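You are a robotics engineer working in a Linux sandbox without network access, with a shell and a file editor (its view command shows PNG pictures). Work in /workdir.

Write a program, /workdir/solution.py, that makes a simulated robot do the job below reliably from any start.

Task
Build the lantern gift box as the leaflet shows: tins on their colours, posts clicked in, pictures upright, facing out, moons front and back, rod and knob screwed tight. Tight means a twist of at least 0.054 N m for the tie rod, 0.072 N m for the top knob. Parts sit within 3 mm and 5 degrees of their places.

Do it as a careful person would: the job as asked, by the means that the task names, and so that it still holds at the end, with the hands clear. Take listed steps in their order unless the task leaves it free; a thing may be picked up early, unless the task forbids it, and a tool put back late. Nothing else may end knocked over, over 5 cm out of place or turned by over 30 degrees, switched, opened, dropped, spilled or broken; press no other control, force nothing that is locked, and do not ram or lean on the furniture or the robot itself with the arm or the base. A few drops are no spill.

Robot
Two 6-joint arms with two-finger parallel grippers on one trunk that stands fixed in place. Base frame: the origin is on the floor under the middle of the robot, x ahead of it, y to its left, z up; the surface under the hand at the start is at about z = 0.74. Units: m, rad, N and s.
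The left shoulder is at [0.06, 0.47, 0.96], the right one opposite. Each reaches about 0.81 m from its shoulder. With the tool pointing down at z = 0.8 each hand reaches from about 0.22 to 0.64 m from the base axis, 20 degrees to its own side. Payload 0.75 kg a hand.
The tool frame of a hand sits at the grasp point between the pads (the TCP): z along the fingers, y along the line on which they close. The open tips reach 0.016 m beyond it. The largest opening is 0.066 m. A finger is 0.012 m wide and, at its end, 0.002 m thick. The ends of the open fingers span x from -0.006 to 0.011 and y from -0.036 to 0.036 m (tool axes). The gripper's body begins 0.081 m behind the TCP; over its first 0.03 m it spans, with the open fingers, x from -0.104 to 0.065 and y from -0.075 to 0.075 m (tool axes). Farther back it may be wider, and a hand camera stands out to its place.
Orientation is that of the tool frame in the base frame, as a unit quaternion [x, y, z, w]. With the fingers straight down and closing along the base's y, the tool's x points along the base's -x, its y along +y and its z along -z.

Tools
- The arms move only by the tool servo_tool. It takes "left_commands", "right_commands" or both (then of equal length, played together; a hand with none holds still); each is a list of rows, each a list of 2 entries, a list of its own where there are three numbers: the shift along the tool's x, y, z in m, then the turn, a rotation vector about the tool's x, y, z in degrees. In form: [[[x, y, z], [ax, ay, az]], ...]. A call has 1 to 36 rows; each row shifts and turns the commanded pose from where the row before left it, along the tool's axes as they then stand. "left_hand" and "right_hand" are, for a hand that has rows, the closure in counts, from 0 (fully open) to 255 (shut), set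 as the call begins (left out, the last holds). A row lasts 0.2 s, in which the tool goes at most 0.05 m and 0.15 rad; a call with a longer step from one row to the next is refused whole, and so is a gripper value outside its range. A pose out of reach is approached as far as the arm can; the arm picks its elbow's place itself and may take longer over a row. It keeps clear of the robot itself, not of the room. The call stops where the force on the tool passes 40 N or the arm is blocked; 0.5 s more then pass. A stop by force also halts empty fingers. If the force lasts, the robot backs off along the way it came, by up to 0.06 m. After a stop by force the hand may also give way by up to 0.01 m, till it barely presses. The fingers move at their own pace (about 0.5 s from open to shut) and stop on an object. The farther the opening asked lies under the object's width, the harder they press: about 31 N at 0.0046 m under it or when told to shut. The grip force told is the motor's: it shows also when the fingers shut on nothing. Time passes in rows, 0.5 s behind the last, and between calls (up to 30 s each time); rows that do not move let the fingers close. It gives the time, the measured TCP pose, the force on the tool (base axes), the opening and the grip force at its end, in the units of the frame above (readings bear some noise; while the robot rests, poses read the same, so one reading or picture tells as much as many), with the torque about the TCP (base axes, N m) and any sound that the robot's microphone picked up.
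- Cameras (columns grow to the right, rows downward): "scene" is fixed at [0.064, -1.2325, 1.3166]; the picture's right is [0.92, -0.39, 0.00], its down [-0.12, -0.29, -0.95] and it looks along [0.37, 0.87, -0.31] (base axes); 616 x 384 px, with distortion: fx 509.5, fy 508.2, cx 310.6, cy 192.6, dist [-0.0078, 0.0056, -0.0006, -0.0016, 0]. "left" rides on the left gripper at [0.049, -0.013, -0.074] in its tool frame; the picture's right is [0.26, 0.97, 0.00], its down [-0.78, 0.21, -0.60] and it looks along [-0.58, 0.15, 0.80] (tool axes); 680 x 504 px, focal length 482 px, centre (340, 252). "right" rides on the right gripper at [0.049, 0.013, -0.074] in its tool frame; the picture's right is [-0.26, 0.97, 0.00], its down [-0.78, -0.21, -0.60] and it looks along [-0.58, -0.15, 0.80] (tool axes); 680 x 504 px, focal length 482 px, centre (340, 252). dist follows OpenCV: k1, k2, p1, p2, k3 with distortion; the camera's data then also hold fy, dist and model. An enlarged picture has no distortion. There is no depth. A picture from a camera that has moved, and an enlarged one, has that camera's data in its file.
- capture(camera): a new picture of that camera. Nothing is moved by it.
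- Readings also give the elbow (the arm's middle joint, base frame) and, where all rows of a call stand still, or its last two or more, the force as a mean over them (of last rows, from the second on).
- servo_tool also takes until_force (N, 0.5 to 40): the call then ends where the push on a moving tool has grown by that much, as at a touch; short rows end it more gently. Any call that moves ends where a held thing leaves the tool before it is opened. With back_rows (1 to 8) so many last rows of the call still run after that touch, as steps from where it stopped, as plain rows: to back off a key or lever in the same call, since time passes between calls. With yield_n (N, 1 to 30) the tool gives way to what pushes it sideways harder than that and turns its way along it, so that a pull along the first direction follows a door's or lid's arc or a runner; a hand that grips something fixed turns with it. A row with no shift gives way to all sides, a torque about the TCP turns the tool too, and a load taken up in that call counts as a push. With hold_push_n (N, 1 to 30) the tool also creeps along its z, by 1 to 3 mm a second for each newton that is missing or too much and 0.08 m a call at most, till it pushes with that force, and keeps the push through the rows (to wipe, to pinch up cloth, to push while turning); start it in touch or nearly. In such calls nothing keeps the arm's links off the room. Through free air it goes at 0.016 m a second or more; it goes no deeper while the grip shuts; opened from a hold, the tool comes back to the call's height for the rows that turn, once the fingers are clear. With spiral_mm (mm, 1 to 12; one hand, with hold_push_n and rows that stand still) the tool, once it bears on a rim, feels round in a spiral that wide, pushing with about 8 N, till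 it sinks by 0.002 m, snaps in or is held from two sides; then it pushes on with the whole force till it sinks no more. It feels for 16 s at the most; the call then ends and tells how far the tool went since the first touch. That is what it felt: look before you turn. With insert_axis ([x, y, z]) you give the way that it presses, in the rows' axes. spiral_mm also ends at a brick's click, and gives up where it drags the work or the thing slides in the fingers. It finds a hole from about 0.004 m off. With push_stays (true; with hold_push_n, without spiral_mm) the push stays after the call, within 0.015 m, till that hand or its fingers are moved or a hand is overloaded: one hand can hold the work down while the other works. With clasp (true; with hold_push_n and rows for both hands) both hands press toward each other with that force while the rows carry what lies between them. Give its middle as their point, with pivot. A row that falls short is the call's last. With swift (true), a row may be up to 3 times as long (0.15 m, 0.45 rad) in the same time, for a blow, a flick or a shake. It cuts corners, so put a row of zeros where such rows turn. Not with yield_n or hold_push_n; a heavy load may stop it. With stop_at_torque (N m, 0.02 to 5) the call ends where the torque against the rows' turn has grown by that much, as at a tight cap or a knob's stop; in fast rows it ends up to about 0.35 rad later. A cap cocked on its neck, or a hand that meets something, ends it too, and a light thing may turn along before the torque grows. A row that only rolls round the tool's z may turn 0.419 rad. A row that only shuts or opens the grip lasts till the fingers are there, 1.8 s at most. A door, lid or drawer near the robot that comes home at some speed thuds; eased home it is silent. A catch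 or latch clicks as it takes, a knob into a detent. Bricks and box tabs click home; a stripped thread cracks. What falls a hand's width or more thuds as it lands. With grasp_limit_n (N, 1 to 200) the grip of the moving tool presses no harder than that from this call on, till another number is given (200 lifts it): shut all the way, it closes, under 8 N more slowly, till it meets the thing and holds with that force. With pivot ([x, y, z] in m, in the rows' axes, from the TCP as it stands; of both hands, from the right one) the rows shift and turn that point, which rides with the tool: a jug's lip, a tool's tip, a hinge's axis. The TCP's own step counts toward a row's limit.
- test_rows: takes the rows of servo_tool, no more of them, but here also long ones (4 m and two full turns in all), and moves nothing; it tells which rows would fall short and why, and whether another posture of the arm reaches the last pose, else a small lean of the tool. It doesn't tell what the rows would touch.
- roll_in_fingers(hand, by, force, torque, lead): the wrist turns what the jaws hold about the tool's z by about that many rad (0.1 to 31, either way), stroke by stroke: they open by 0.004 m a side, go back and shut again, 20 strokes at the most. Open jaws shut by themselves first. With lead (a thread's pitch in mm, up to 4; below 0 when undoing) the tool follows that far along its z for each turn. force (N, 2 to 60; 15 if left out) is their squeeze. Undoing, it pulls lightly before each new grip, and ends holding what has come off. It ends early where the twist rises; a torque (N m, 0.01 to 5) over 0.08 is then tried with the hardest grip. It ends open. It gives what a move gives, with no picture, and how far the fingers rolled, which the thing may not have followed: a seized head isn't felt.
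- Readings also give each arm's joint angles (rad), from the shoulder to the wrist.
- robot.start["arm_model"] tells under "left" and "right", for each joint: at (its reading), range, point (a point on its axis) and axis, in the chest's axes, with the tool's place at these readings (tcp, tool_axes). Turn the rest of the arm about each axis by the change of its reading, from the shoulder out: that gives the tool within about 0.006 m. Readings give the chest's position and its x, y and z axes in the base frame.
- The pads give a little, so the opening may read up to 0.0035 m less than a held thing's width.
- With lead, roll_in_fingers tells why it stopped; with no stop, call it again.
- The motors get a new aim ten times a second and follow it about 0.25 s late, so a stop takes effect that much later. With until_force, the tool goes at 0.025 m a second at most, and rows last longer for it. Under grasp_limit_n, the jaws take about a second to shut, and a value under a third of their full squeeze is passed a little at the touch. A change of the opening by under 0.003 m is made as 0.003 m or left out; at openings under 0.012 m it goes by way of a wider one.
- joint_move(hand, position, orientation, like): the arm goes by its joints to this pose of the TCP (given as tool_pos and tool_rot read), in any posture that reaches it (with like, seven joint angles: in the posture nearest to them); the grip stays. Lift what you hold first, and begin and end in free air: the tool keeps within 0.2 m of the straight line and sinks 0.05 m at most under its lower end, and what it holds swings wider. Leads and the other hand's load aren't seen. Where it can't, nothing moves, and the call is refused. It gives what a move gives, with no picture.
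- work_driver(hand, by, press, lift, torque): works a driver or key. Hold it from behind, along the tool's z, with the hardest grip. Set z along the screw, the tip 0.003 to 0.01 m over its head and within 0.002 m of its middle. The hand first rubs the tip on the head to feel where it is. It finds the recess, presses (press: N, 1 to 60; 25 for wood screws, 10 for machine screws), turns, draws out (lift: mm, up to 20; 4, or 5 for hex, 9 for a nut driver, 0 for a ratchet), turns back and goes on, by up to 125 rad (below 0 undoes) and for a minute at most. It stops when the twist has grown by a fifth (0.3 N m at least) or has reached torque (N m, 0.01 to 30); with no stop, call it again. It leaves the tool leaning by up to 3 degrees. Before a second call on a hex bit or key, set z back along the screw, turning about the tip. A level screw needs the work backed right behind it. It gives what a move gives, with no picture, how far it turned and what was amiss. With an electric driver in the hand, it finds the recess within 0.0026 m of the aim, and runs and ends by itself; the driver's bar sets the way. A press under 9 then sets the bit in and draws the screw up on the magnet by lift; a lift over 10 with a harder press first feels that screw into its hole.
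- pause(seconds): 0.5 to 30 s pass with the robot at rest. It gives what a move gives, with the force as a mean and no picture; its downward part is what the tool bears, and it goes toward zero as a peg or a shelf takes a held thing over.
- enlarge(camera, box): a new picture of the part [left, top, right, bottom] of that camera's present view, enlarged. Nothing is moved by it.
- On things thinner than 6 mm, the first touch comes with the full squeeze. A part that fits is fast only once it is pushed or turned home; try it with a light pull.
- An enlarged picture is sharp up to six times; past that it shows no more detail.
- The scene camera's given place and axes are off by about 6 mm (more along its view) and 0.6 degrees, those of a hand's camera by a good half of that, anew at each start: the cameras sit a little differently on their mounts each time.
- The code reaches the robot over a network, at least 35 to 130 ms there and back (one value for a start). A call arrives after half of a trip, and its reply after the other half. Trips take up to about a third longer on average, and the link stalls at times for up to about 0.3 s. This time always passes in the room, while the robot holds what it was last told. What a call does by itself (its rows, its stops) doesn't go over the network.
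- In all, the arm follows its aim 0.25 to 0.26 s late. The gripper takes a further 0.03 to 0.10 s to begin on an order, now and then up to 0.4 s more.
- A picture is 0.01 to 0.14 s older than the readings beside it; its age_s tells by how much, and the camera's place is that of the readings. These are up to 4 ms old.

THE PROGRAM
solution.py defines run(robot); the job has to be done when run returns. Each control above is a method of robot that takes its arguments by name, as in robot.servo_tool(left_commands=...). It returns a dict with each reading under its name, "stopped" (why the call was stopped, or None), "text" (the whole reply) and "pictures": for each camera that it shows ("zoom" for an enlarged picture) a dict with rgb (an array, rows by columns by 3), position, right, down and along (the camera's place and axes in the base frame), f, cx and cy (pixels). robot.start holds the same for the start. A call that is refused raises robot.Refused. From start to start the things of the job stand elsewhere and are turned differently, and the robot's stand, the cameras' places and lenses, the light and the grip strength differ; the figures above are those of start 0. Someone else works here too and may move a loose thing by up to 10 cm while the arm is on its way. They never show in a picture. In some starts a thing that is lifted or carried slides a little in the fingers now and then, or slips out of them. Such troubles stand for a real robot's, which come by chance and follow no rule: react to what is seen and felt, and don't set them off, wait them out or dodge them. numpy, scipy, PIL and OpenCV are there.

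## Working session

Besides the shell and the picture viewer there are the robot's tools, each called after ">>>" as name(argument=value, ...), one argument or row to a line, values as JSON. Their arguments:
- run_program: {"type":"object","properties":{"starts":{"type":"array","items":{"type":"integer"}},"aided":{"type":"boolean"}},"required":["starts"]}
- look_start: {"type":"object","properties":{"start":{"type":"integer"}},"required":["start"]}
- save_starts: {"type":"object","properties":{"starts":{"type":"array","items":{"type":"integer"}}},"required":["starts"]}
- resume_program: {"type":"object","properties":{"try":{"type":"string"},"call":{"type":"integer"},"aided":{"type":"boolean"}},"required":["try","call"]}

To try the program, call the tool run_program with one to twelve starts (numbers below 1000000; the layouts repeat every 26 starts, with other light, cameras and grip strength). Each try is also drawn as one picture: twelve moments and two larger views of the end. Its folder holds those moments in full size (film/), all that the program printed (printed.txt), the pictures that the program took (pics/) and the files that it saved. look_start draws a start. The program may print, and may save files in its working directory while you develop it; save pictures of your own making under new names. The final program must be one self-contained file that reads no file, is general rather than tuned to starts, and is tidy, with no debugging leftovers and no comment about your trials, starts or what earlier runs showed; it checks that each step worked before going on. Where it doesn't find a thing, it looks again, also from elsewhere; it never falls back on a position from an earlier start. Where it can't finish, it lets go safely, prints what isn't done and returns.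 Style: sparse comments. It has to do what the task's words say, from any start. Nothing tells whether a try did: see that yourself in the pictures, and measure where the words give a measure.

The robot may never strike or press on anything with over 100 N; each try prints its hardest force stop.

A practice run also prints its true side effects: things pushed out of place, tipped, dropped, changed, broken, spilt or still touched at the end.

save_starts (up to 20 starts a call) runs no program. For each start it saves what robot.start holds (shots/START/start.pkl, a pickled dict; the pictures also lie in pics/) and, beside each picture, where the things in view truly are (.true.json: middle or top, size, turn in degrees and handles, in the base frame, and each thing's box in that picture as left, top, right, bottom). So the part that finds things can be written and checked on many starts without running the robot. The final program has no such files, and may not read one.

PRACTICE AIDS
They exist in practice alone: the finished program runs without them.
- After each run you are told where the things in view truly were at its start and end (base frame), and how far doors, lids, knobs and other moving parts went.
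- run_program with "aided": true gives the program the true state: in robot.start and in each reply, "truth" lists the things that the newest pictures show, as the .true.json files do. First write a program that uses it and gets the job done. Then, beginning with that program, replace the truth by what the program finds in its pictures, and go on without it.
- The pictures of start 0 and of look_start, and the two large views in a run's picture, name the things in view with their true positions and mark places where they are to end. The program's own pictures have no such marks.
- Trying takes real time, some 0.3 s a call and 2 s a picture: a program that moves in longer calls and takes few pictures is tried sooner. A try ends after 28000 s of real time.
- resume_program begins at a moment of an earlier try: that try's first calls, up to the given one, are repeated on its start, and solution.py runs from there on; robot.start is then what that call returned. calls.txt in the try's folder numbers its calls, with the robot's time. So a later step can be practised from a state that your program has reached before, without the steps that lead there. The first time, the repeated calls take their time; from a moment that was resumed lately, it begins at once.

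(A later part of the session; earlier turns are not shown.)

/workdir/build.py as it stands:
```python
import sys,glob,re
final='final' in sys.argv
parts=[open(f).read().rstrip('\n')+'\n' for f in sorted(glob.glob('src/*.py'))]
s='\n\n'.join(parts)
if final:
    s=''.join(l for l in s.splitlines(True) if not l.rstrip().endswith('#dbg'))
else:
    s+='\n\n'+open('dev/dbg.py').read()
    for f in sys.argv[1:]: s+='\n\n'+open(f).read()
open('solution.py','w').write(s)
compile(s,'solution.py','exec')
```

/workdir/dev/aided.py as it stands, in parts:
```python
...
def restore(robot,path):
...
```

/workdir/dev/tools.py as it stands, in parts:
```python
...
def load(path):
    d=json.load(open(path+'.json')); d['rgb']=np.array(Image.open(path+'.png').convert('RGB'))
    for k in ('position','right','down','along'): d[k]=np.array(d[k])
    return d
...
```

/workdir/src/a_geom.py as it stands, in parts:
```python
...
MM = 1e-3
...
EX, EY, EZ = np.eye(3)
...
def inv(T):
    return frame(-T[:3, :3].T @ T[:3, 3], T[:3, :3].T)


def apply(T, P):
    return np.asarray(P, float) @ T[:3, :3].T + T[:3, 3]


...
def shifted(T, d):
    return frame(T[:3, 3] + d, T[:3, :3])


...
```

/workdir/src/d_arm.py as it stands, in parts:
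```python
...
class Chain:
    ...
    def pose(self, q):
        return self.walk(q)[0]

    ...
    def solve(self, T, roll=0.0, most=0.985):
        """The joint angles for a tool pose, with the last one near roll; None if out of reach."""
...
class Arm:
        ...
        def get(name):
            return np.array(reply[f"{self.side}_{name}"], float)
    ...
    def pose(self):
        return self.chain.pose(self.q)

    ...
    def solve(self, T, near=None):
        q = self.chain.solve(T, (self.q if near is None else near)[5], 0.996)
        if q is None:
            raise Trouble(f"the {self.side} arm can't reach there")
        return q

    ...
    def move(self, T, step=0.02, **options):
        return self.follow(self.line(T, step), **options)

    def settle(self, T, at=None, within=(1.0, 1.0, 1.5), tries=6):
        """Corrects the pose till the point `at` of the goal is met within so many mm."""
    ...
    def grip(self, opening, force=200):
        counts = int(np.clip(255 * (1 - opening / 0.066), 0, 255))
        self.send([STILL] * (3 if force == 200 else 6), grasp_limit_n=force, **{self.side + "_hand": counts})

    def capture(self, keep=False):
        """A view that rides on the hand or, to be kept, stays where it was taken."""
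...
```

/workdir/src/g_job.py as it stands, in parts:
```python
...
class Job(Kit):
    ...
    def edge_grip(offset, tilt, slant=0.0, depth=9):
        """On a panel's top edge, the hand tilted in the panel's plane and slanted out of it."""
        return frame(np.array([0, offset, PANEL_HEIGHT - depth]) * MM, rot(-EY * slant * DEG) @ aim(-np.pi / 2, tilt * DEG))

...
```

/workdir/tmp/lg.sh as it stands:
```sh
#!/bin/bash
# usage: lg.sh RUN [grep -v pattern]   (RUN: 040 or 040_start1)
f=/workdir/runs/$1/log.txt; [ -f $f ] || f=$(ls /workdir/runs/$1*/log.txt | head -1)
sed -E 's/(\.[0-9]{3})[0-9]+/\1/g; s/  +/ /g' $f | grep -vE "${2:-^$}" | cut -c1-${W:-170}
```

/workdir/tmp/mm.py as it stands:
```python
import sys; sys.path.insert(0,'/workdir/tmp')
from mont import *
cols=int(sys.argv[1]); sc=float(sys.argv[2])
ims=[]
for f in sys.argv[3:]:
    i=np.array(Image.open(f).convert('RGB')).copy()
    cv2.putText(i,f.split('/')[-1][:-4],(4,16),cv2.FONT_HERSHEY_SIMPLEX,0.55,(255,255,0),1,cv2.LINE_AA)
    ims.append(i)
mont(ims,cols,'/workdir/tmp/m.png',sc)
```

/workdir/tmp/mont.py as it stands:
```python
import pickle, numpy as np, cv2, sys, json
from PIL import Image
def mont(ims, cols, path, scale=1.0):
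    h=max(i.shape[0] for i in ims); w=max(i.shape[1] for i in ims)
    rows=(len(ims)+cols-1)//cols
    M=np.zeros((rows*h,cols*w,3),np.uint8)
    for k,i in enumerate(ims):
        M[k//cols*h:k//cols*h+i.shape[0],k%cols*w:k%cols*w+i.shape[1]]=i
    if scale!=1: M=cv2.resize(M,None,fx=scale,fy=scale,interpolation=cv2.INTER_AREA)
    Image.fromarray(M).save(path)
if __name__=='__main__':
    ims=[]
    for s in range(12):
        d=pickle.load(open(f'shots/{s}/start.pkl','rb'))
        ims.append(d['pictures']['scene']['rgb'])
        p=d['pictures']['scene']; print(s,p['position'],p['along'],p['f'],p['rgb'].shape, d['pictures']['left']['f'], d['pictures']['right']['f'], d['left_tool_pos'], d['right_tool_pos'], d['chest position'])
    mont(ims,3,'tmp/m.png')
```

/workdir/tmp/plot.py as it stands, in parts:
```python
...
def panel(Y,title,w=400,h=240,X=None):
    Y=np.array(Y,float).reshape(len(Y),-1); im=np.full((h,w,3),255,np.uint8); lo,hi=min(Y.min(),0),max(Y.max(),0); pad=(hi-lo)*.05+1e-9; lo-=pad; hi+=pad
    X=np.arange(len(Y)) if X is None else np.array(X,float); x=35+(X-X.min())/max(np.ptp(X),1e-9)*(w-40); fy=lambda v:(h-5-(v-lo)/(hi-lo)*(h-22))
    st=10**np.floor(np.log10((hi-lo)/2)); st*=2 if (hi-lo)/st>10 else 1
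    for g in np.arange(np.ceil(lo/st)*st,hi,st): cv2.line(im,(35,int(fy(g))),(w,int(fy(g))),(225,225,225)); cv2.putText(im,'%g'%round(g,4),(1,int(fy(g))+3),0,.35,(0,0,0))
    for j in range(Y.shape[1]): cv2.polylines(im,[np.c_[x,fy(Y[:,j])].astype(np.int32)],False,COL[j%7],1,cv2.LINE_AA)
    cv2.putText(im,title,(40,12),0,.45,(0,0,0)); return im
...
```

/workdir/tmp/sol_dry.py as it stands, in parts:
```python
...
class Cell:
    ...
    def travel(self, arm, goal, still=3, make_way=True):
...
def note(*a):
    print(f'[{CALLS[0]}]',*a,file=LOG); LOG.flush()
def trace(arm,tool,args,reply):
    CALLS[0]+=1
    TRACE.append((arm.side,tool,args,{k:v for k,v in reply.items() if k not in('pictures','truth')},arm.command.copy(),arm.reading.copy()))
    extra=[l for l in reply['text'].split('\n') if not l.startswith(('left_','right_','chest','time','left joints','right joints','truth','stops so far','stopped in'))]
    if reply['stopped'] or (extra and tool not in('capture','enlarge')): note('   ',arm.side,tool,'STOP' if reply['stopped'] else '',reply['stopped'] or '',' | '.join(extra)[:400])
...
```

```bash
cd /workdir; for s in 60 66 67 65 68; do echo == $s; W=160 tmp/lg.sh 047_start$s | grep -E "choose panel|gripped [0-9]\.|gripped 1[01]|draw|grip [0-9]|lifted|stood|STOP|thud" | tail -14; done
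```

```text
== 60
[450] lifted 2.0 [-0.4 1.2 -5.1]
[455] stood [-4.55 0.38 -3.37 -0.01 0.82 0.12] [ 0.72 -0.43 3.42]
[499] choose panel (78, 7.0, 170) pick z [ 0.17 -0.43 -0.89] at [ 0. 0. 119.]
[509] gripped 4.8 [-1.11 -1.81 -2.76 0.6 -0.07 -0.18]
[510] draw 5.6 [-17.76 1.88 -1.55]
[511] draw 5.6 [-18.69 1.95 -1.89]
[514] draw 2.4 [19.06 -2.28 -0.71]
[514] grip 0 25 12
[514] lifted 2.4 [19.06 -2.28 -0.71]
[519] stood [ 3.04 -2.5 2.65 -0.06 -0.45 0.21] [ 0.26 1.09 12.41]
[551] choose panel (102, 7.0, 148) pick z [ 0.2 -0.58 -0.79] at [ 0. 20. 119.]
[560] gripped 7.6 [ 0.09 -4.04 2.5 0.73 -0.19 -0.34]
[563] draw 8.399 [12.17 -4.18 -0.62]
[565] left servo_tool STOP stopped in row 3 (left hand): the held thing left the tool; the commanded pose is now the measured one 
== 66
[440] stood [ 4.29 -3.57 -1.13 -0.12 0. 0.85] [-3.32 2.73 12.23]
[471] choose panel (95, 7.0, 143) pick z [ 0.12 -0.72 -0.69] at [ 0. 20. 119.]
[483] gripped 7.0 [ 2.17 -3.76 3.15 0.21 0.33 -0.26]
[486] draw 7.8 [-2.65 -0.66 2.52]
[489] draw 2.2 [10.97 -4.11 -1.69]
[492] draw 2.2 [16.55 -6.3 -2.13]
[492] grip 20 45 14
[492] lifted 2.2 [16.55 -6.3 -2.13]
[497] stood [ 6.9 -2.13 2.51 -0.34 -0.02 0.67] [-2.61 2.77 11.36]
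[529] choose panel (139, 7.0, 103) pick z [ 0.36 -0.45 -0.82] at [ 0. 20. 119.]
[537] gripped 11.799 [-0.6 -0.17 1.21 -0.05 0.22 -0.17]
[540] draw 12.9 [ 8.29 -3.59 -0.05]
[542] draw 12.6 [ 9.78 -3.34 -2.88]
[543] left servo_tool STOP stopped in row 3 (left hand): the held thing left the tool; the commanded pose is now the measured one 
== 67
[420] gripped 1.799 [ 0.06 0.6 -1.38 -0.24 0.26 0.16]
[421] grip 20 35 0
[421] lifted 1.799 [ 6.5 -0.7 -3. ]
[426] stood [-1.29 -1.17 -1.09 -0.18 0.1 0.95] [-1.42 1.68 12.71]
[459] choose panel (25, 7.0, 187) pick z [ 0. -0.71 -0.71] at [ 0. 40. 119.]
[466] gripped 1.799 [-0.27 1.12 -0.1 -0.36 -0.06 -0.02]
[467] grip 40 45 0
[467] lifted 1.799 [ 1.3 -0.3 -3.9]
[472] stood [ 1.61 -0.23 1.19 -0.27 -0.16 -0.02] [ 0.83 -0.17 5.23]
[503] choose panel (96, 7.0, 154) pick z [ 0.23 -0.57 -0.79] at [ 0. 0. 119.]
[514] gripped 7.199 [-0.12 0.32 0.21 -0.15 -0.11 -0.41]
[514] draw 7.199 [-2.93 0.03 0.9 ]
[516] draw 7.199 [-16.59 1.61 -1. ]
[517] left servo_tool STOP stopped in row 3 (left hand): the held thing left the tool; the commanded pose is now the measured one 
== 65
[429] stood [ 0.06 0.39 -0.92 0.08 0.07 0.3 ] [0.94 0.23 3.08]
[462] choose panel (25, 7.0, 196) pick z [ 0.08 -0.7 -0.71] at [ 0. 40. 119.]
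[468] gripped 1.9 [-0.26 -0.03 0.08 0.15 -0.01 0.17]
[469] grip 40 45 0
[469] lifted 1.9 [ 0.2 0.9 -4.9]
[474] stood [-1.11 -1.07 -0.58 -0.01 -0.03 0.09] [-0.04 3.05 9.98]
[505] choose panel (111, 7.0, 117) pick z [ 0.27 -0.68 -0.68] at [ 0. 40. 119.]
[514] gripped 7.100 [ 0.83 -5.84 4.22 0.99 -0.01 -0.37]
[516] draw 2.8 [-5.39 1.64 2.28]
[518] draw 2.5 [13.53 -3.94 -2.39]
[520] draw 2.5 [ 9.02 -3.14 -2.05]
[520] grip 40 45 16
[520] lifted 2.5 [ 9.02 -3.14 -2.05]
[525] stood [ 5.81 -5.05 6.12 -1.06 -0.82 0.58] [ 1.32 2.18 13.77]
== 68
[600] gripped 2.599 [ 0.51 -2.05 1.46 0.41 -0.18 -0.52]
[601] grip 0 45 6
[601] lifted 1.9 [-2.8 0.6 -3.4]
[606] stood [ 3.31 -1.18 5.42 -0.53 -0.52 0.94] [-1.24 0.43 14.95]
[667] left servo_tool STOP stopped in row 3 (left hand): the force on the tool passed its limit at 44 N (the readings are from after the stop); the commanded po
[672] choose panel (101, 7.0, 140) pick z [ 0.2 -0.7 -0.68] at [ 0. 20. 119.]
[681] gripped 7.4 [ 1.95 -1.42 1.38 0.49 -0.19 -0.89]
[682] draw 7.0 [-15.14 4. -1.53]
[684] draw 2.599 [12.33 -2.85 -2.78]
[686] draw 2.599 [17.42 -4.59 -2.38]
[686] grip 20 45 16
[686] lifted 2.599 [17.42 -4.59 -2.38]
[691] stood [ 2.26 -6.01 3.79 -0.87 -0.32 -0.11] [-4.4 3.14 9.99]
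[753] right servo_tool STOP stopped in row 4 (right hand): the force on the tool passed its limit at 41 N (the readings are from after the stop); the commanded 
```

```bash
cd /workdir && for s in 56 57 51 59 62 63; do echo == $s; W=200 tmp/lg.sh 047_start$s 'settle|viewpoint|^ \[|SAVED|File|\^|~|^ +[a-z]' | tail -16; done
```

```text
== 56
[0] STEP 0 finding the parts
[3] mount left [-0.57 1.09 1.84 0.23 0.19 -0.01] (164, 0.964)
[3] candidate rack 0.55 [0.52 0.24 0.74] 0
[3] sight left rack 985 0.86 [14.08 -3.27 9.69 -1.53 -2.83 -0.43]
[5] sight left rack 996 0.77 [-6.98 6.53 -0.11 0.12 -0.48 0.07]
[7] sight left rack 941 0.75 [0.28 0.28 0.14 0.2 0.08 0.09]
[9] sight left rack 1117 0.83 [ 0.56 0.31 -0.45 -0.14 0.25 0.05]
[11] sight left rack 1098 0.88 [ 0.51 -0.31 0.4 -0.01 -0.2 0. ]
[11] mount left [-0.74 1.08 1.89 0.24 0.28 0.01] (845, 0.988)
[12] tally ('orange', 'green', 'purple') [[0.0, 0.0, 0.0, 1.0], [0.0, 0.3, 0.0, 0.0], [0.0, 0.0, 1.0, 0.0]] [3. 4. 4. 4.]
[12] CRASH Traceback (most recent call last):
 Lantern(robot).build()
<run_path>.Trouble: the colours can't be told apart

[12] END real 25 [6. 6.] cpu 5
== 57
[0] STEP 0 finding the parts
[3] mount left [ 0.84 3.94 -2.01 -0.27 -0.03 -0.03] (153, 0.968)
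[3] candidate rack 0.56 [0.49 0.24 0.74] 0
[3] sight left rack 1001 0.88 [ 5.12 -5.82 -8.16 -2.94 3. -0.56]
[5] sight left rack 972 0.76 [-4.36 3.12 1.6 -0.17 -0.8 0.25]
[7] sight left rack 1049 0.8 [-0.21 0.14 -0.71 0.14 0.13 0.01]
[9] sight left rack 1147 0.85 [ 0.32 -0.79 -0.07 0.02 0.2 -0.11]
[11] sight left rack 1051 0.86 [ 0.47 0.18 -0.18 -0.01 -0.07 0.1 ]
[11] mount left [ 0.84 3.87 -1.99 -0.32 -0.03 -0.04] (770, 0.974)
[12] tally ('orange', 'green', 'purple') [[0.0, 0.0, 0.0, 1.0], [0.0, 0.24, 0.0, 0.0], [0.0, 0.0, 1.0, 0.0]] [3. 4. 4. 4.]
[12] CRASH Traceback (most recent call last):
 Lantern(robot).build()
<run_path>.Trouble: the colours can't be told apart

[12] END real 19 [6. 7.] cpu 5
== 51
[11] sight left rack 1126 0.89 [ 0.04 -1.21 0.3 -0.14 -0.11 -0.05]
[11] mount left [-1.31 -0.2 6.4 -0.13 0.29 -0.44] (861, 0.984)
[12] tally ('orange', 'green', 'purple') [[0.0, 0.0, 0.0, 1.0], [0.0, 0.98, 0.0, 0.0], [0.0, 0.0, 1.0, 0.0]] [3. 4. 4. 4.]
[13] tally ['blue'] [[0.0, 1.0, 0.0, 0.92]] [15. 16. 12. 12.]
[16] mount right [ 4.09 3.93 0.88 0.13 -0.1 0.05] (162, 0.987)
[16] candidate base 0.72 [ 0.61 -0.09 0.74] 75
[16] sight right base 473 0.99 [-2.94 -2.83 -2.7 2.4 -3.64 0.37]
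[18] sight right base 630 0.99 [ 5. 0.12 2.16 0.61 -0.36 -0.07]
[20] sight right base 620 1.0 [ 0.29 0.32 -0.12 0.03 0.1 0.1 ]
[22] sight right base 147 0.25 [-6.2 18.54 -0.22 0.64 0.07 -2.29]
[24] sight right base 82 0.15 [-4.64 19.62 -1. 0.53 -0.43 -2.61]
[24] CRASH Traceback (most recent call last):
 Lantern(robot).build()
<run_path>.Trouble: the base isn't clearly seen

[24] END real 40 [13. 12.] cpu 7
== 59
[11] sight left rack 1133 0.89 [ 0.19 0.85 -0.18 0.08 -0.18 0.07]
[11] mount left [-4.29 1.32 2.41 0.15 0.5 0.41] (843, 0.974)
[14] tally ('orange', 'green', 'purple') [[0.0, 0.0, 0.0, 0.97], [0.0, 0.75, 0.0, 0.0], [0.0, 0.0, 1.0, 0.0]] [5. 8. 8. 7.]
[15] tally ['blue'] [[0.0, 1.0, 0.0, 1.0]] [13. 12. 8. 6.]
[18] mount right [ 0.07 -1.85 -5.79 -0.1 -0.04 -0.19] (157, 0.981)
[18] candidate base 0.73 [ 0.55 -0.14 0.74] 85
[18] sight right base 466 0.99 [ 2.62 -3.08 -2.25 0.05 1.77 2.03]
[20] sight right base 629 1.0 [ 0.74 -0.66 -0.23 -0.03 0.16 -0. ]
[22] sight right base 603 1.0 [ 0.02 -0.38 -0.33 0.05 0.21 -0.19]
[24] sight right base 65 0.1 [19.13 11.58 2.85 -1.27 0.56 5.57]
[26] sight right base 223 0.37 [23.57 9.47 0.02 0.32 -0.21 1.45]
[26] CRASH Traceback (most recent call last):
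 Lantern(robot).build()
<run_path>.Trouble: the base isn't clearly seen

[26] END real 48 [16. 14.] cpu 8
== 62
[24] sight right base 667 0.98 [-0.24 -0.13 0.12 0.03 -0.06 0.04]
[24] mount right [-0.53 -0.79 6.89 -0.07 -0.2 0.28] (841, 0.989)
[25] tally ('orange', 'green', 'purple') [[0.0, 0.0, 0.0, 1.0], [0.0, 0.0, 1.0, 0.0], [0.0, 1.0, 0.0, 0.0]] [4. 4. 4. 4.]
[28] sight left base 620 0.99 [-5.6 17.41 -6.02 0.08 0.32 -0.3 ]
[30] sight left base 544 0.98 [-3.05 -2.3 0.75 -0.18 0.18 -0.1 ]
[35] candidate large roof 0.74 [ 0.65 -0.25 0.75] 0
[35] roof large roof (431, 0.918) [ 0.65 -0.25 0.75] -0.348 [-0.15 0.05]
[35] candidate small roof 0.57 [ 0.43 -0.17 0.75] 5
[35] roof small roof (254, 0.699) [ 0.44 -0.17 0.75] 5.928 [0.42 0.42]
[35] STEP 1 the base
[38] confirm base (156, 0.389) [10.97 -4.51 0.06 -0.16 0.01 0.68]
[38] CRASH Traceback (most recent call last):
 Lantern(robot).build()
<run_path>.Missing: the base isn't where it was

[38] END real 65 [22. 19.] cpu 12
== 63
[37] STEP 1 the base
[40] confirm base (408, 1.0) [-0.62 0.49 0.13 0.05 0.18 -0.1 ]
[47] pinch 0.016 [ 5.67 3.76 -0.22]
[48] right servo_tool right hand out of reach, approached as far as the arm can: row 30 (row 30: the arm would meet the robot's body; short by 0.01 m and 0.0 rad)
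[48] dragged out of reach [ -0.7 -12.1 4.8] [ -26.56 -102. 9.02 1.19 -0.12 1.2 ]
[54] sight right base 655 0.98 [ 7.27 9.9 0.18 -0.23 0.09 1.01]
[56] sight right base 631 0.99 [-0.31 0.63 -0. 0.35 0.03 0.24]
[59] sight left base 634 0.99 [-0.05 -0.36 -0.53 -0.04 -0.33 0.07]
[61] sight left base 599 1.0 [-0.41 0.44 -0.15 0.05 -0.12 0. ]
[61] bench [297.74 -94.35 742.62] 89.588
[65] confirm base (12, 0.027) [ 4.42 2.34 0.02 -0.02 0. -0.01]
[65] CRASH Traceback (most recent call last):
 Lantern(robot).build()
<run_path>.Missing: the base isn't where it was

[65] END real 90 [42. 24.] cpu 14
```

```bash
cd /workdir && W=230 tmp/lg.sh 047_start68 'settle|viewpoint|^ \[|SAVED|File|\^|~|^ +[a-z]|turned|sight' | awk '/STEP 2 /{f=1} /STEP 7 /{f=0} f' | grep -v "push" | head -60
```

```text
[117] STEP 2 the orange tin
[117] choose tin (7, 7.0, 87) pick z [ 0.08 -0.04 -1. ] at [ 0. 0. 72.]
[120] confirm tin (104, 0.852) [-0.05 0.25 0.46 0.12 -0.08 -0. ]
[123] gripped 38.4 [ 0.49 -0.09 0.45 0. 0.02 0. ]
[124] lean toward [-0.72 0.7 -0. ]
[128] watch tin [(45, 0.523), (58, 0.320), (201, 0.930), (231, 0.970)] (1, 0) [1.29, 1.31] [ 5.72 -0.18 -0.71 -0.13 -5.26 0.02] [-0.71 -0.16 0.56 0.02 0.02 -0.12]
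[138] watch tin [(9, 0.3), (37, 0.262), (213, 0.858), (344, 0.845)] (1, 1) [0.51, 0.46, 0.96, 1.06] [ 6.72 0.07 11.69 -0.06 0.48 0.01] [ 3.12 -6.68 -0.12 0.02 0.08 0.54]
[138] seen [ 29.76 -14.86 -32.81 -1.79 -5.34 -0.26]
[141] STEP 3 the green tin
[141] choose tin (9, 7.0, 86) pick z [ 0.08 -0.04 -1. ] at [ 0. 0. 72.]
[144] confirm tin (103, 0.880) [-0.13 -0.14 0.72 0.19 0.08 -0. ]
[147] gripped 38.4 [ 0.38 0.23 0.15 -0.07 0.11 -0.2 ]
[148] lean toward [-0.02 1. 0. ]
[152] watch tin [(94, 0.776), (139, 0.739), (492, 0.919), (173, 0.905)] (1, 0) [1.35, 1.64] [ 1.48 0.31 1.15 0.42 -8.02 -0.07] [-0.35 0.68 0.13 -0.05 -0.02 -0.14]
[162] watch tin [(21, 0.323), (27, 0.162), (447, 0.914), (121, 0.733)] (0, 0) [1.08, 1.08] [-0.61 -0.51 0.2 -0.04 0.61 0.03] [ 0.14 0.02 -0.06 0.01 0.02 0.02]
[162] seen [ -5.31 -2.29 -10.78 -0.66 1.49 -0.04]
[165] STEP 4 the purple tin
[165] choose tin (6, 7.0, 61) pick z [ 0.08 -0.04 -1. ] at [ 0. 0. 72.]
[168] confirm tin (95, 0.818) [0.13 0.21 0.5 0.03 0.04 0. ]
[174] gripped 38.4 [ 0.42 0.2 0.18 -0.08 0.04 0.07]
[175] lean toward [-0.72 0.69 0. ]
[180] watch tin [(64, 0.688), (111, 0.672), (103, 0.844), (119, 1.0)] (1, 0) [1.4, 1.57, 1.36, 1.54] [-0.22 -0.58 -8.22 0.35 -1.74 -0.04] [-0.17 -0.37 0.32 -0.02 0.01 -0.12]
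[189] watch tin [(51, 0.836), (113, 0.779), (103, 0.830), (118, 0.975)] (0, 0) [1.7, 1.68, 1.67, 1.63] [-1. -0.21 1.03 -0.12 2.87 0.02] [ 0.13 0.04 0.26 -0.02 0.04 0.16]
[189] seen [ -0.55 1.04 -14.08 1.32 2.11 -0.03]
[192] STEP 5 the white tin
[192] choose tin (12, 7.0, 73) pick z [ 0.09 0. -1. ] at [ 0. 0. 72.]
[195] confirm tin (114, 0.870) [-0.38 -0.11 1.35 0. 0.08 0. ]
[198] gripped 38.699 [ 0.11 0.1 1.08 0.09 -0.15 -0.23]
[199] lean toward [ 0.69 0.72 -0. ]
[203] watch tin [(103, 0.895), (167, 0.893), (164, 0.953), (104, 0.838)] (0, 0) [1.8] [-0.07 -0.21 0.97 -0.21 0.17 0.02] [-0.07 0.42 -0.07 0.05 0.01 -0.09]
[213] watch tin [(45, 0.714), (136, 0.855), (162, 0.993), (150, 0.914)] (0, 0) [1.77] [-0.01 -0.01 -0.02 0.07 0.23 -0.01] [ 0.12 -0.23 -0.2 0.06 0.06 0.12]
[213] seen [ 0.01 -0.97 -13.71 -0.13 0.01 -0.07]
[216] STEP 6 post 1
[216] choose post (53, 7.0, 80) pick z [ 0. -0.21 -0.98] at [ 0. 0. 90.]
[219] confirm post (106, 0.768) [ 0.3 -1.94 -0.42 0.02 0.19 -0.63]
[225] gripped 17.3 [-0.85 0.83 -1.48 -0.38 -0.24 0.03]
[226] lean toward [ 0.69 0.72 -0. ]
[230] watch post [(82, 0.589), (208, 0.761), (198, 0.804), (33, 0.687)] (0, 0) [1.49, 1.46] [ 2.26 -0.85 0.05 -0.63 -0.04 -0.91] [ 0.32 -0.87 -1.14 0.03 0.02 -0.21]
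[246] watch post [(71, 0.816), (238, 0.891), (196, 0.852), (35, 0.426)] (0, 0) [1.61, 1.59] [ 0.51 -0.11 -0.04 -0.14 -1.35 0.32] [-0.03 -0.46 -0.02 -0.02 -0.01 -0.09]
[253] left servo_tool heard: snap
[253] snapped True 8 [ 0.45 0.79 -14.3 0.13 0.24 -0.31]
```

View /workdir/runs/047_start68/film.png

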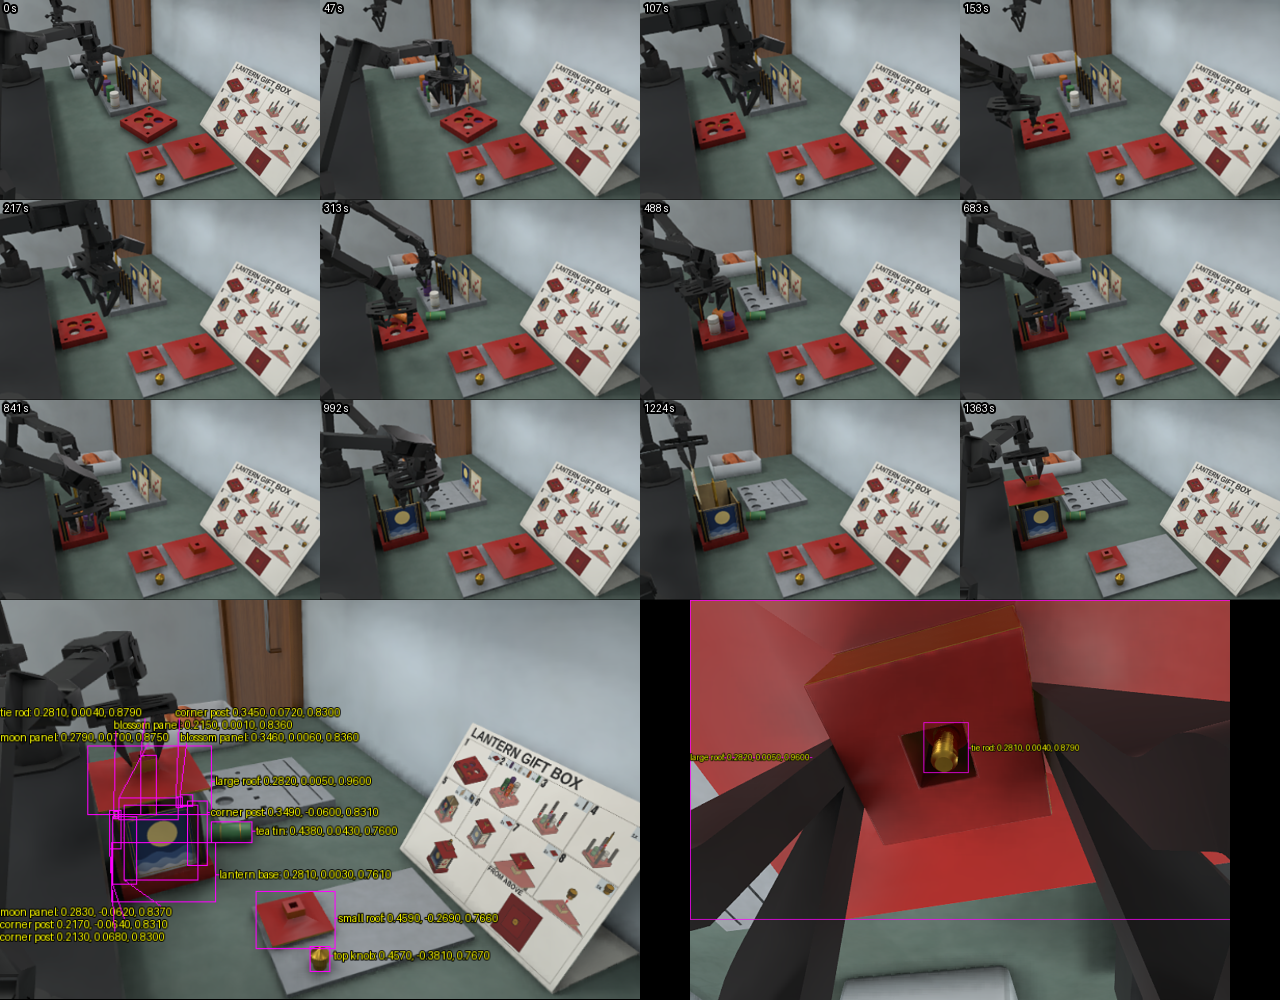

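```bash
cd /workdir && python tmp/mm.py 4 0.55 runs/047_start68/s0128_*watch.jpg runs/047_start68/s0138_*watch.jpg runs/047_start68/s0152_*watch.jpg runs/047_start68/s0162_*watch.jpg; W=200 tmp/lg.sh 047_start68 'viewpoint|^ \[' | awk '/STEP 2 /{f=1} /STEP 4 /{f=0} f' | grep -E "push|settle"; cat > tmp/op.py <<'E'
import pickle,sys
T=pickle.load(open(f'/workdir/runs/{sys.argv[1]}/trace.pkl','rb'))
a,b=float(sys.argv[2]),float(sys.argv[3])
for t in T:
    r=t[3]
    if a<=r['time']<=b: print(t[0][0],r['time'],r[t[0]+'_tool_pos'],r[t[0]+'_opening'],r[t[0]+'_grasp_force'],r[t[0]+'_wrist_force'],t[2].get(t[0]+'_hand',''))
E
grep -E "^(12[2-9]|13[0-9]) " runs/047_start68/calls.txt | tr '\n' ';'
```

```text
[121] settle 1 [0.39 0.02 0.66] [-0.24 -0.07 -0.03]
[122] settle 0 [ 0.79 0.15 -0.38] [-0.17 -0.08 -0.1 ]
[132] settle 3 [-1.74 1.11 0.9 ] [ 0.59 -0.05 -0.34]
[133] push [-4.5 0. -4. 0. 10. 0. ] [0. 0. 0.] -> [-2.88 0.26 -4.72 -0.16 9.82 -0.26] [-4.9 8.1 35.7]
[134] push [ 0. 0. -4.5 0. 10. 0. ] [ 1.2 0. -1.5] -> [ 20.53 -8.58 -24.64 -1.86 6.14 -0.09] [-4.9 12.3 24.8]
[135] push [ 0. 0. -8. 0. -2. 0.] [ 0.8 0. -3. ] -> [ 35.52 -15.82 -42.69 -2.24 -8.96 0.24] [-6.7 16.7 9.3]
[136] push [ 0. 0. -14. 0. 0. 0.] [ 0. 0. -2.] -> [ 28.49 -14.52 -44.96 -2.02 -5.77 0.28] [0.7 1.9 5.5]
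[145] settle 1 [-0.6 -0.21 -0.92] [-0.25 0.09 -0.11]
[146] settle 0 [-1.03 0.04 -0.86] [-0. 0.16 -0.05]
[156] settle 3 [ -9.32 8.01 -10.13] [ 1.68 1.04 -0.58]
[157] push [-4.5 0. -4. 0. 10. 0. ] [0. 0. 0.] -> [-4.24 0.41 -9.15 0.26 9.52 0.08] [-2.3 4. 2.1]
[158] push [ 0. 0. -4.5 0. 10. 0. ] [ 1.2 0. -1.5] -> [ 0.45 -3.41 -9.14 0.14 9.55 -0.29] [ 2.8 -3.7 6. ]
[159] push [ 0. 0. -8. 0. -2. 0.] [ 0.8 0. -3. ] -> [ 0.83 -2.14 -9.26 0.33 -2.42 -0.15] [-0.8 4.6 8.4]
[160] push [ 0. 0. -14. 0. 0. 0.] [ 0. 0. -2.] -> [ -5.65 -2.13 -10.77 -0.11 1.09 -0.05] [ 4.3 -4.7 6.3]
122 233.8 s servo_tool;123 235.2 s servo_tool;124 236.7 s servo_tool;125 241.8 s servo_tool;126 246.9 s servo_tool;127 247.0 s capture;128 247.0 s capture;129 249.6 s servo_tool;130 250.7 s servo_tool;131 251.9 s servo_tool;132 253.1 s servo_tool;133 254.6 s servo_tool;134 256.2 s servo_tool;135 258.2 s servo_tool;136 259.5 s servo_tool;137 259.6 s capture;138 259.6 s capture;139 263.9 s servo_tool;
```

View /workdir/tmp/m.png

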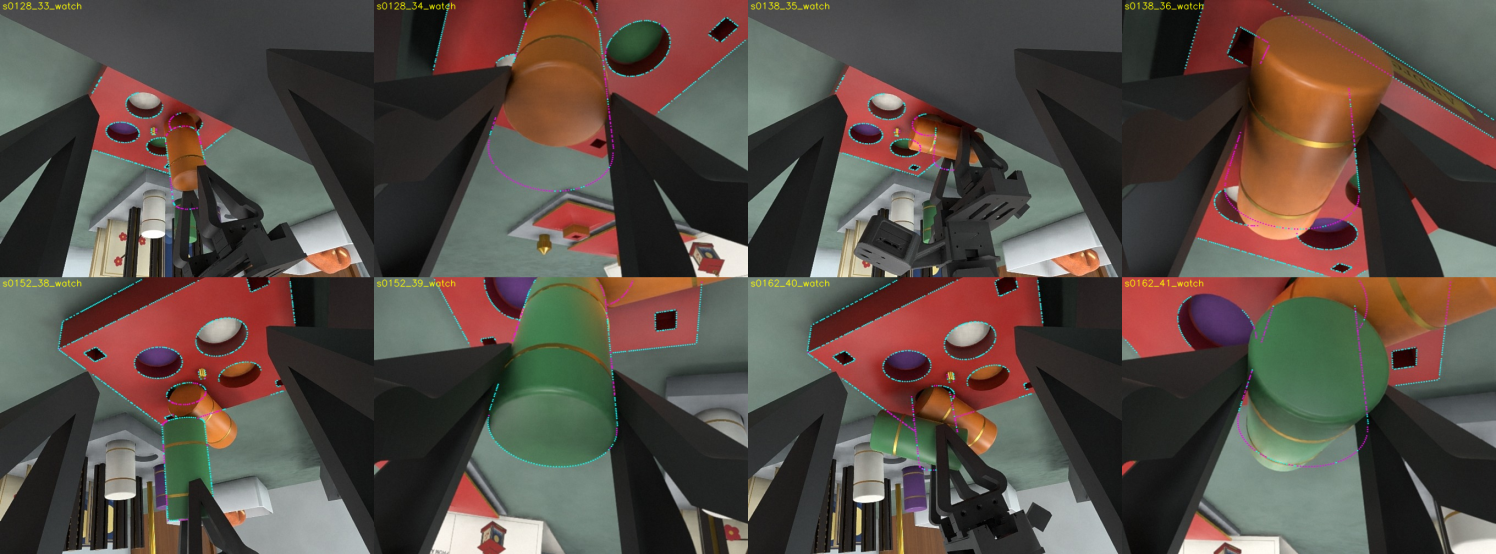

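```bash
cd /workdir && grep SAVED runs/047_start67/log.txt | tail -2; cat > dev/e1.py <<'E'
def tr(robot,job,tag):
    r=robot.capture(camera='scene'); CALLS[0]+=1
    arm=job.left; R=inv(job.rack.T)
    ps=[(np.round(apply(R,t['centre'])/MM,1).tolist(),t.get('size')) for t in r['truth'] if 'panel' in t['name'] and t['centre'][0]>.5]
    note(tag,'tcp',apply(R,arm.pose[:3,3])/MM,'open',arm.opening/MM,arm.reply['left_grasp_force'],'F',arm.force,ps)
    return r
@guarded
def run(robot):
    job=restore(robot,'/workdir/runs/047_start67/step13.pkl'); arm=job.left; panel=job.panels[3]
    for a in job.arms: a.least=0
    r=robot.capture(camera='scene'); CALLS[0]+=1; note([t for t in r['truth'] if 'panel' in t['name']][-1])
    G=job.edge_grip(20,35,14); T=panel.pose@G; back=-T[:3,2]*.04
    arm.grip(.04); job.travel(arm,arm.solve(shifted(T,back),np.zeros(6)))
    arm.settle(shifted(T,back),within=(1.5,1.5,6),tries=3); arm.move(T,.01,still=2); arm.settle(T,within=(1.5,1.5,3),tries=3)
    tr(robot,job,'open')
    arm.grip(0.,8); tr(robot,job,'grip')
    for dx in (-3,-6,-9,-12,-6,0,3,6,9,0):
        arm.settle(shifted(T,job.rack.T[:3,0]*dx*MM),within=(1,2,2),tries=2); tr(robot,job,f'dx{dx}')
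    for h in (3,6,9,12,15,18,22,28):
        arm.settle(shifted(T,EZ*h*MM),within=(1.5,2,2),tries=2); tr(robot,job,f'h{h}')
E
python build.py dev/aided.py dev/e1.py
```

```text
[459] SAVED step12 real 476
[503] SAVED step13 real 530
```

>>> resume_program(
  try="047_start67",
  call=503,
  aided=true,
)

```text
start 67: the program ran to its end; ended at 955 s after 58 calls; force stops 0; side effects: lb panel2 is still touched; picture: runs/048_start67/film.png
truly, at the start (base frame, m): lantern base middle [0.559, -0.065, 0.76], turned -93.0 degrees; tea tin middle [0.466, 0.17, 0.799], turned -90.0 degrees; tea tin middle [0.465, 0.306, 0.799], turned -90.0 degrees; tea tin middle [0.466, 0.102, 0.799], turned -90.0 degrees; tea tin middle [0.466, 0.238, 0.799], turned -90.0 degrees; moon panel middle [0.621, 0.273, 0.815], turned -90.0 degrees; blossom panel middle [0.621, 0.137, 0.815], turned -90.0 degrees; moon panel middle [0.683, 0.273, 0.815], turned -90.0 degrees; blossom panel middle [0.684, 0.137, 0.815], turned -90.0 degrees; large roof middle [0.623, -0.322, 0.775], turned -95.0 degrees; small roof middle [0.435, -0.245, 0.766], turned -24.0 degrees; corner post middle [0.541, 0.256, 0.825], turned -90.0 degrees; corner post middle [0.541, 0.204, 0.825], turned -90.0 degrees; corner post middle [0.541, 0.152, 0.825], turned -90.0 degrees; corner post middle [0.541, 0.1, 0.825], turned -90.0 degrees; tie rod middle [0.54, 0.308, 0.852], turned -90.0 degrees
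truly, at the end (base frame, m): lantern base middle [0.277, 0.002, 0.76], turned -90.0 degrees; tea tin middle [0.247, 0.031, 0.8], turned -133.0 degrees; tea tin middle [0.248, -0.027, 0.8], turned -133.0 degrees; tea tin middle [0.306, -0.026, 0.8], turned -135.0 degrees; tea tin middle [0.306, 0.031, 0.8], turned -89.0 degrees; moon panel middle [0.342, 0.002, 0.836], turned 90.0 degrees; blossom panel middle [0.278, -0.064, 0.836], turned 0.0 degrees; moon panel middle [0.694, 0.273, 0.85], turned -90.0 degrees; blossom panel middle [0.689, 0.137, 0.815], turned -91.0 degrees; large roof middle [0.623, -0.322, 0.775], turned -95.0 degrees; small roof middle [0.435, -0.245, 0.766], turned -24.0 degrees; corner post middle [0.211, -0.064, 0.83], turned 90.0 degrees; corner post middle [0.343, -0.063, 0.83], turned -89.0 degrees; corner post middle [0.21, 0.068, 0.83], turned -89.0 degrees; corner post middle [0.342, 0.069, 0.83], turned -90.0 degrees; tie rod middle [0.277, 0.002, 0.879], turned -74.0 degrees
```

```bash
cd /workdir && W=260 tmp/lg.sh 048_start67 'settle|viewpoint' | sed 's/\[0.121, 0.003, 0.128\]//g; s/None//g'
```

```text
[504] {'name': 'blossom panel', 'centre': [0.684, 0.137, 0.815], 'size': , 'yaw': -90.0, 'tilt': 3, 'foot_top_z': [0.751, 0.879]}
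[511] open tcp [139.12 87.5 128.97] open 39.800 0.0 F [ 4.99 -0.54 -0.91] [([140.8, 70.1, 73.4], ), ([140.0, -65.9, 73.7], )]
[513] grip tcp [135.8 84.22 128.05] open 3.8 9.1 F [ 1.06 0.13 -0.58] [([138.8, 67.1, 73.4], ), ([143.0, -68.9, 73.7], )]
[516] dx-3 tcp [136.15 84.53 127.88] open 4.4 9.4 F [ 8.44 -2.18 -0.59] [([138.8, 67.1, 73.4], ), ([143.0, -68.9, 73.7], )]
[519] dx-6 tcp [133.06 85.75 128.08] open 3.8 7.4 F [16.94 -4.67 -2.48] [([136.8, 68.1, 73.4], ), ([143.0, -68.9, 73.7], )]
[522] dx-9 tcp [130.28 89.74 128.39] open 3.599 7.1 F [ 9.02 -2.94 -4.05] [([134.8, 71.2, 74.4], ), ([143.0, -65.9, 73.7], )]
[525] dx-12 tcp [127.67 92.89 129.37] open 3.599 6.4 F [ 6.92 -1.03 -5. ] [([132.8, 74.2, 74.4], ), ([143.0, -62.9, 73.6], )]
[528] dx-6 tcp [133.55 90.24 129.74] open 4.8 8.9 F [-8.65 1.7 1.46] [([135.8, 72.2, 75.4], ), ([143.0, -62.9, 73.6], )]
[530] dx0 tcp [139.54 89.03 128.94] open 6.199 9.2 F [-13.83 3.11 2.04] [([138.8, 71.1, 73.4], ), ([143.0, -62.9, 73.6], )]
[532] dx3 tcp [142.36 88.22 128.89] open 6.8 9.3 F [-9.65 2.74 2.07] [([140.8, 71.1, 73.4], ), ([143.0, -62.9, 73.6], )]
[535] dx6 tcp [146.68 85.87 129.8 ] open 7.199 9.6 F [-8.7 1.41 0.76] [([143.8, 68.1, 74.4], ), ([144.0, -65.9, 73.6], )]
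[538] dx9 tcp [148.11 86.43 130.74] open 7.4 10.1 F [-12.81 0.57 -2.08] [([144.8, 70.1, 75.4], ), ([144.0, -65.9, 73.6], )]
[541] dx0 tcp [137.6 88.19 128.58] open 4.6 5.6 F [ 2.39 -1.09 -2.61] [([138.8, 70.1, 73.4], ), ([144.0, -65.9, 73.6], )]
[544] h3 tcp [138.86 88.49 132.7 ] open 5.0 6.8 F [-7.73 -0.04 -2.2 ] [([139.8, 71.1, 77.4], ), ([144.0, -65.9, 73.6], )]
[547] h6 tcp [140.35 88.13 138.21] open 5.6 8.7 F [-7.47 0.66 -0.34] [([140.8, 70.1, 83.4], ), ([144.0, -65.9, 73.6], )]
[548] h9 tcp [140.35 88.13 138.21] open 5.6 8.7 F [-7.47 0.66 -0.34] [([140.8, 70.1, 83.4], ), ([144.0, -65.9, 73.6], )]
[550] h12 tcp [140.12 88.92 141.31] open 5.4 8.2 F [ 5.65 -0.97 -4.25] [([140.8, 72.1, 86.4], ), ([144.0, -65.9, 73.6], )]
[553] h15 tcp [142.78 89.05 149.8 ] open 2.4 7.2 F [-4.14 -0.11 -1.99] [([153.8, 71.1, 94.4], ), ([145.0, -65.9, 73.6], )]
[556] h18 tcp [139.4 88.5 149.91] open 2.4 7.7 F [-1.98 0.58 -0.92] [([148.8, 71.1, 94.4], ), ([145.0, -65.9, 73.6], )]
[558] h22 tcp [140.91 89. 152.72] open 2.4 7.1 F [ 2.08 0.18 -3.9 ] [([150.8, 72.1, 97.4], ), ([145.0, -65.9, 73.6], )]
[561] h28 tcp [140.78 87.9 164.15] open 2.4 7.2 F [ 3.45 0.05 -2.38] [([150.8, 70.1, 108.4], ), ([145.0, -65.9, 73.6], )]
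[561] END real 467 [38. 0.] cpu 2
```

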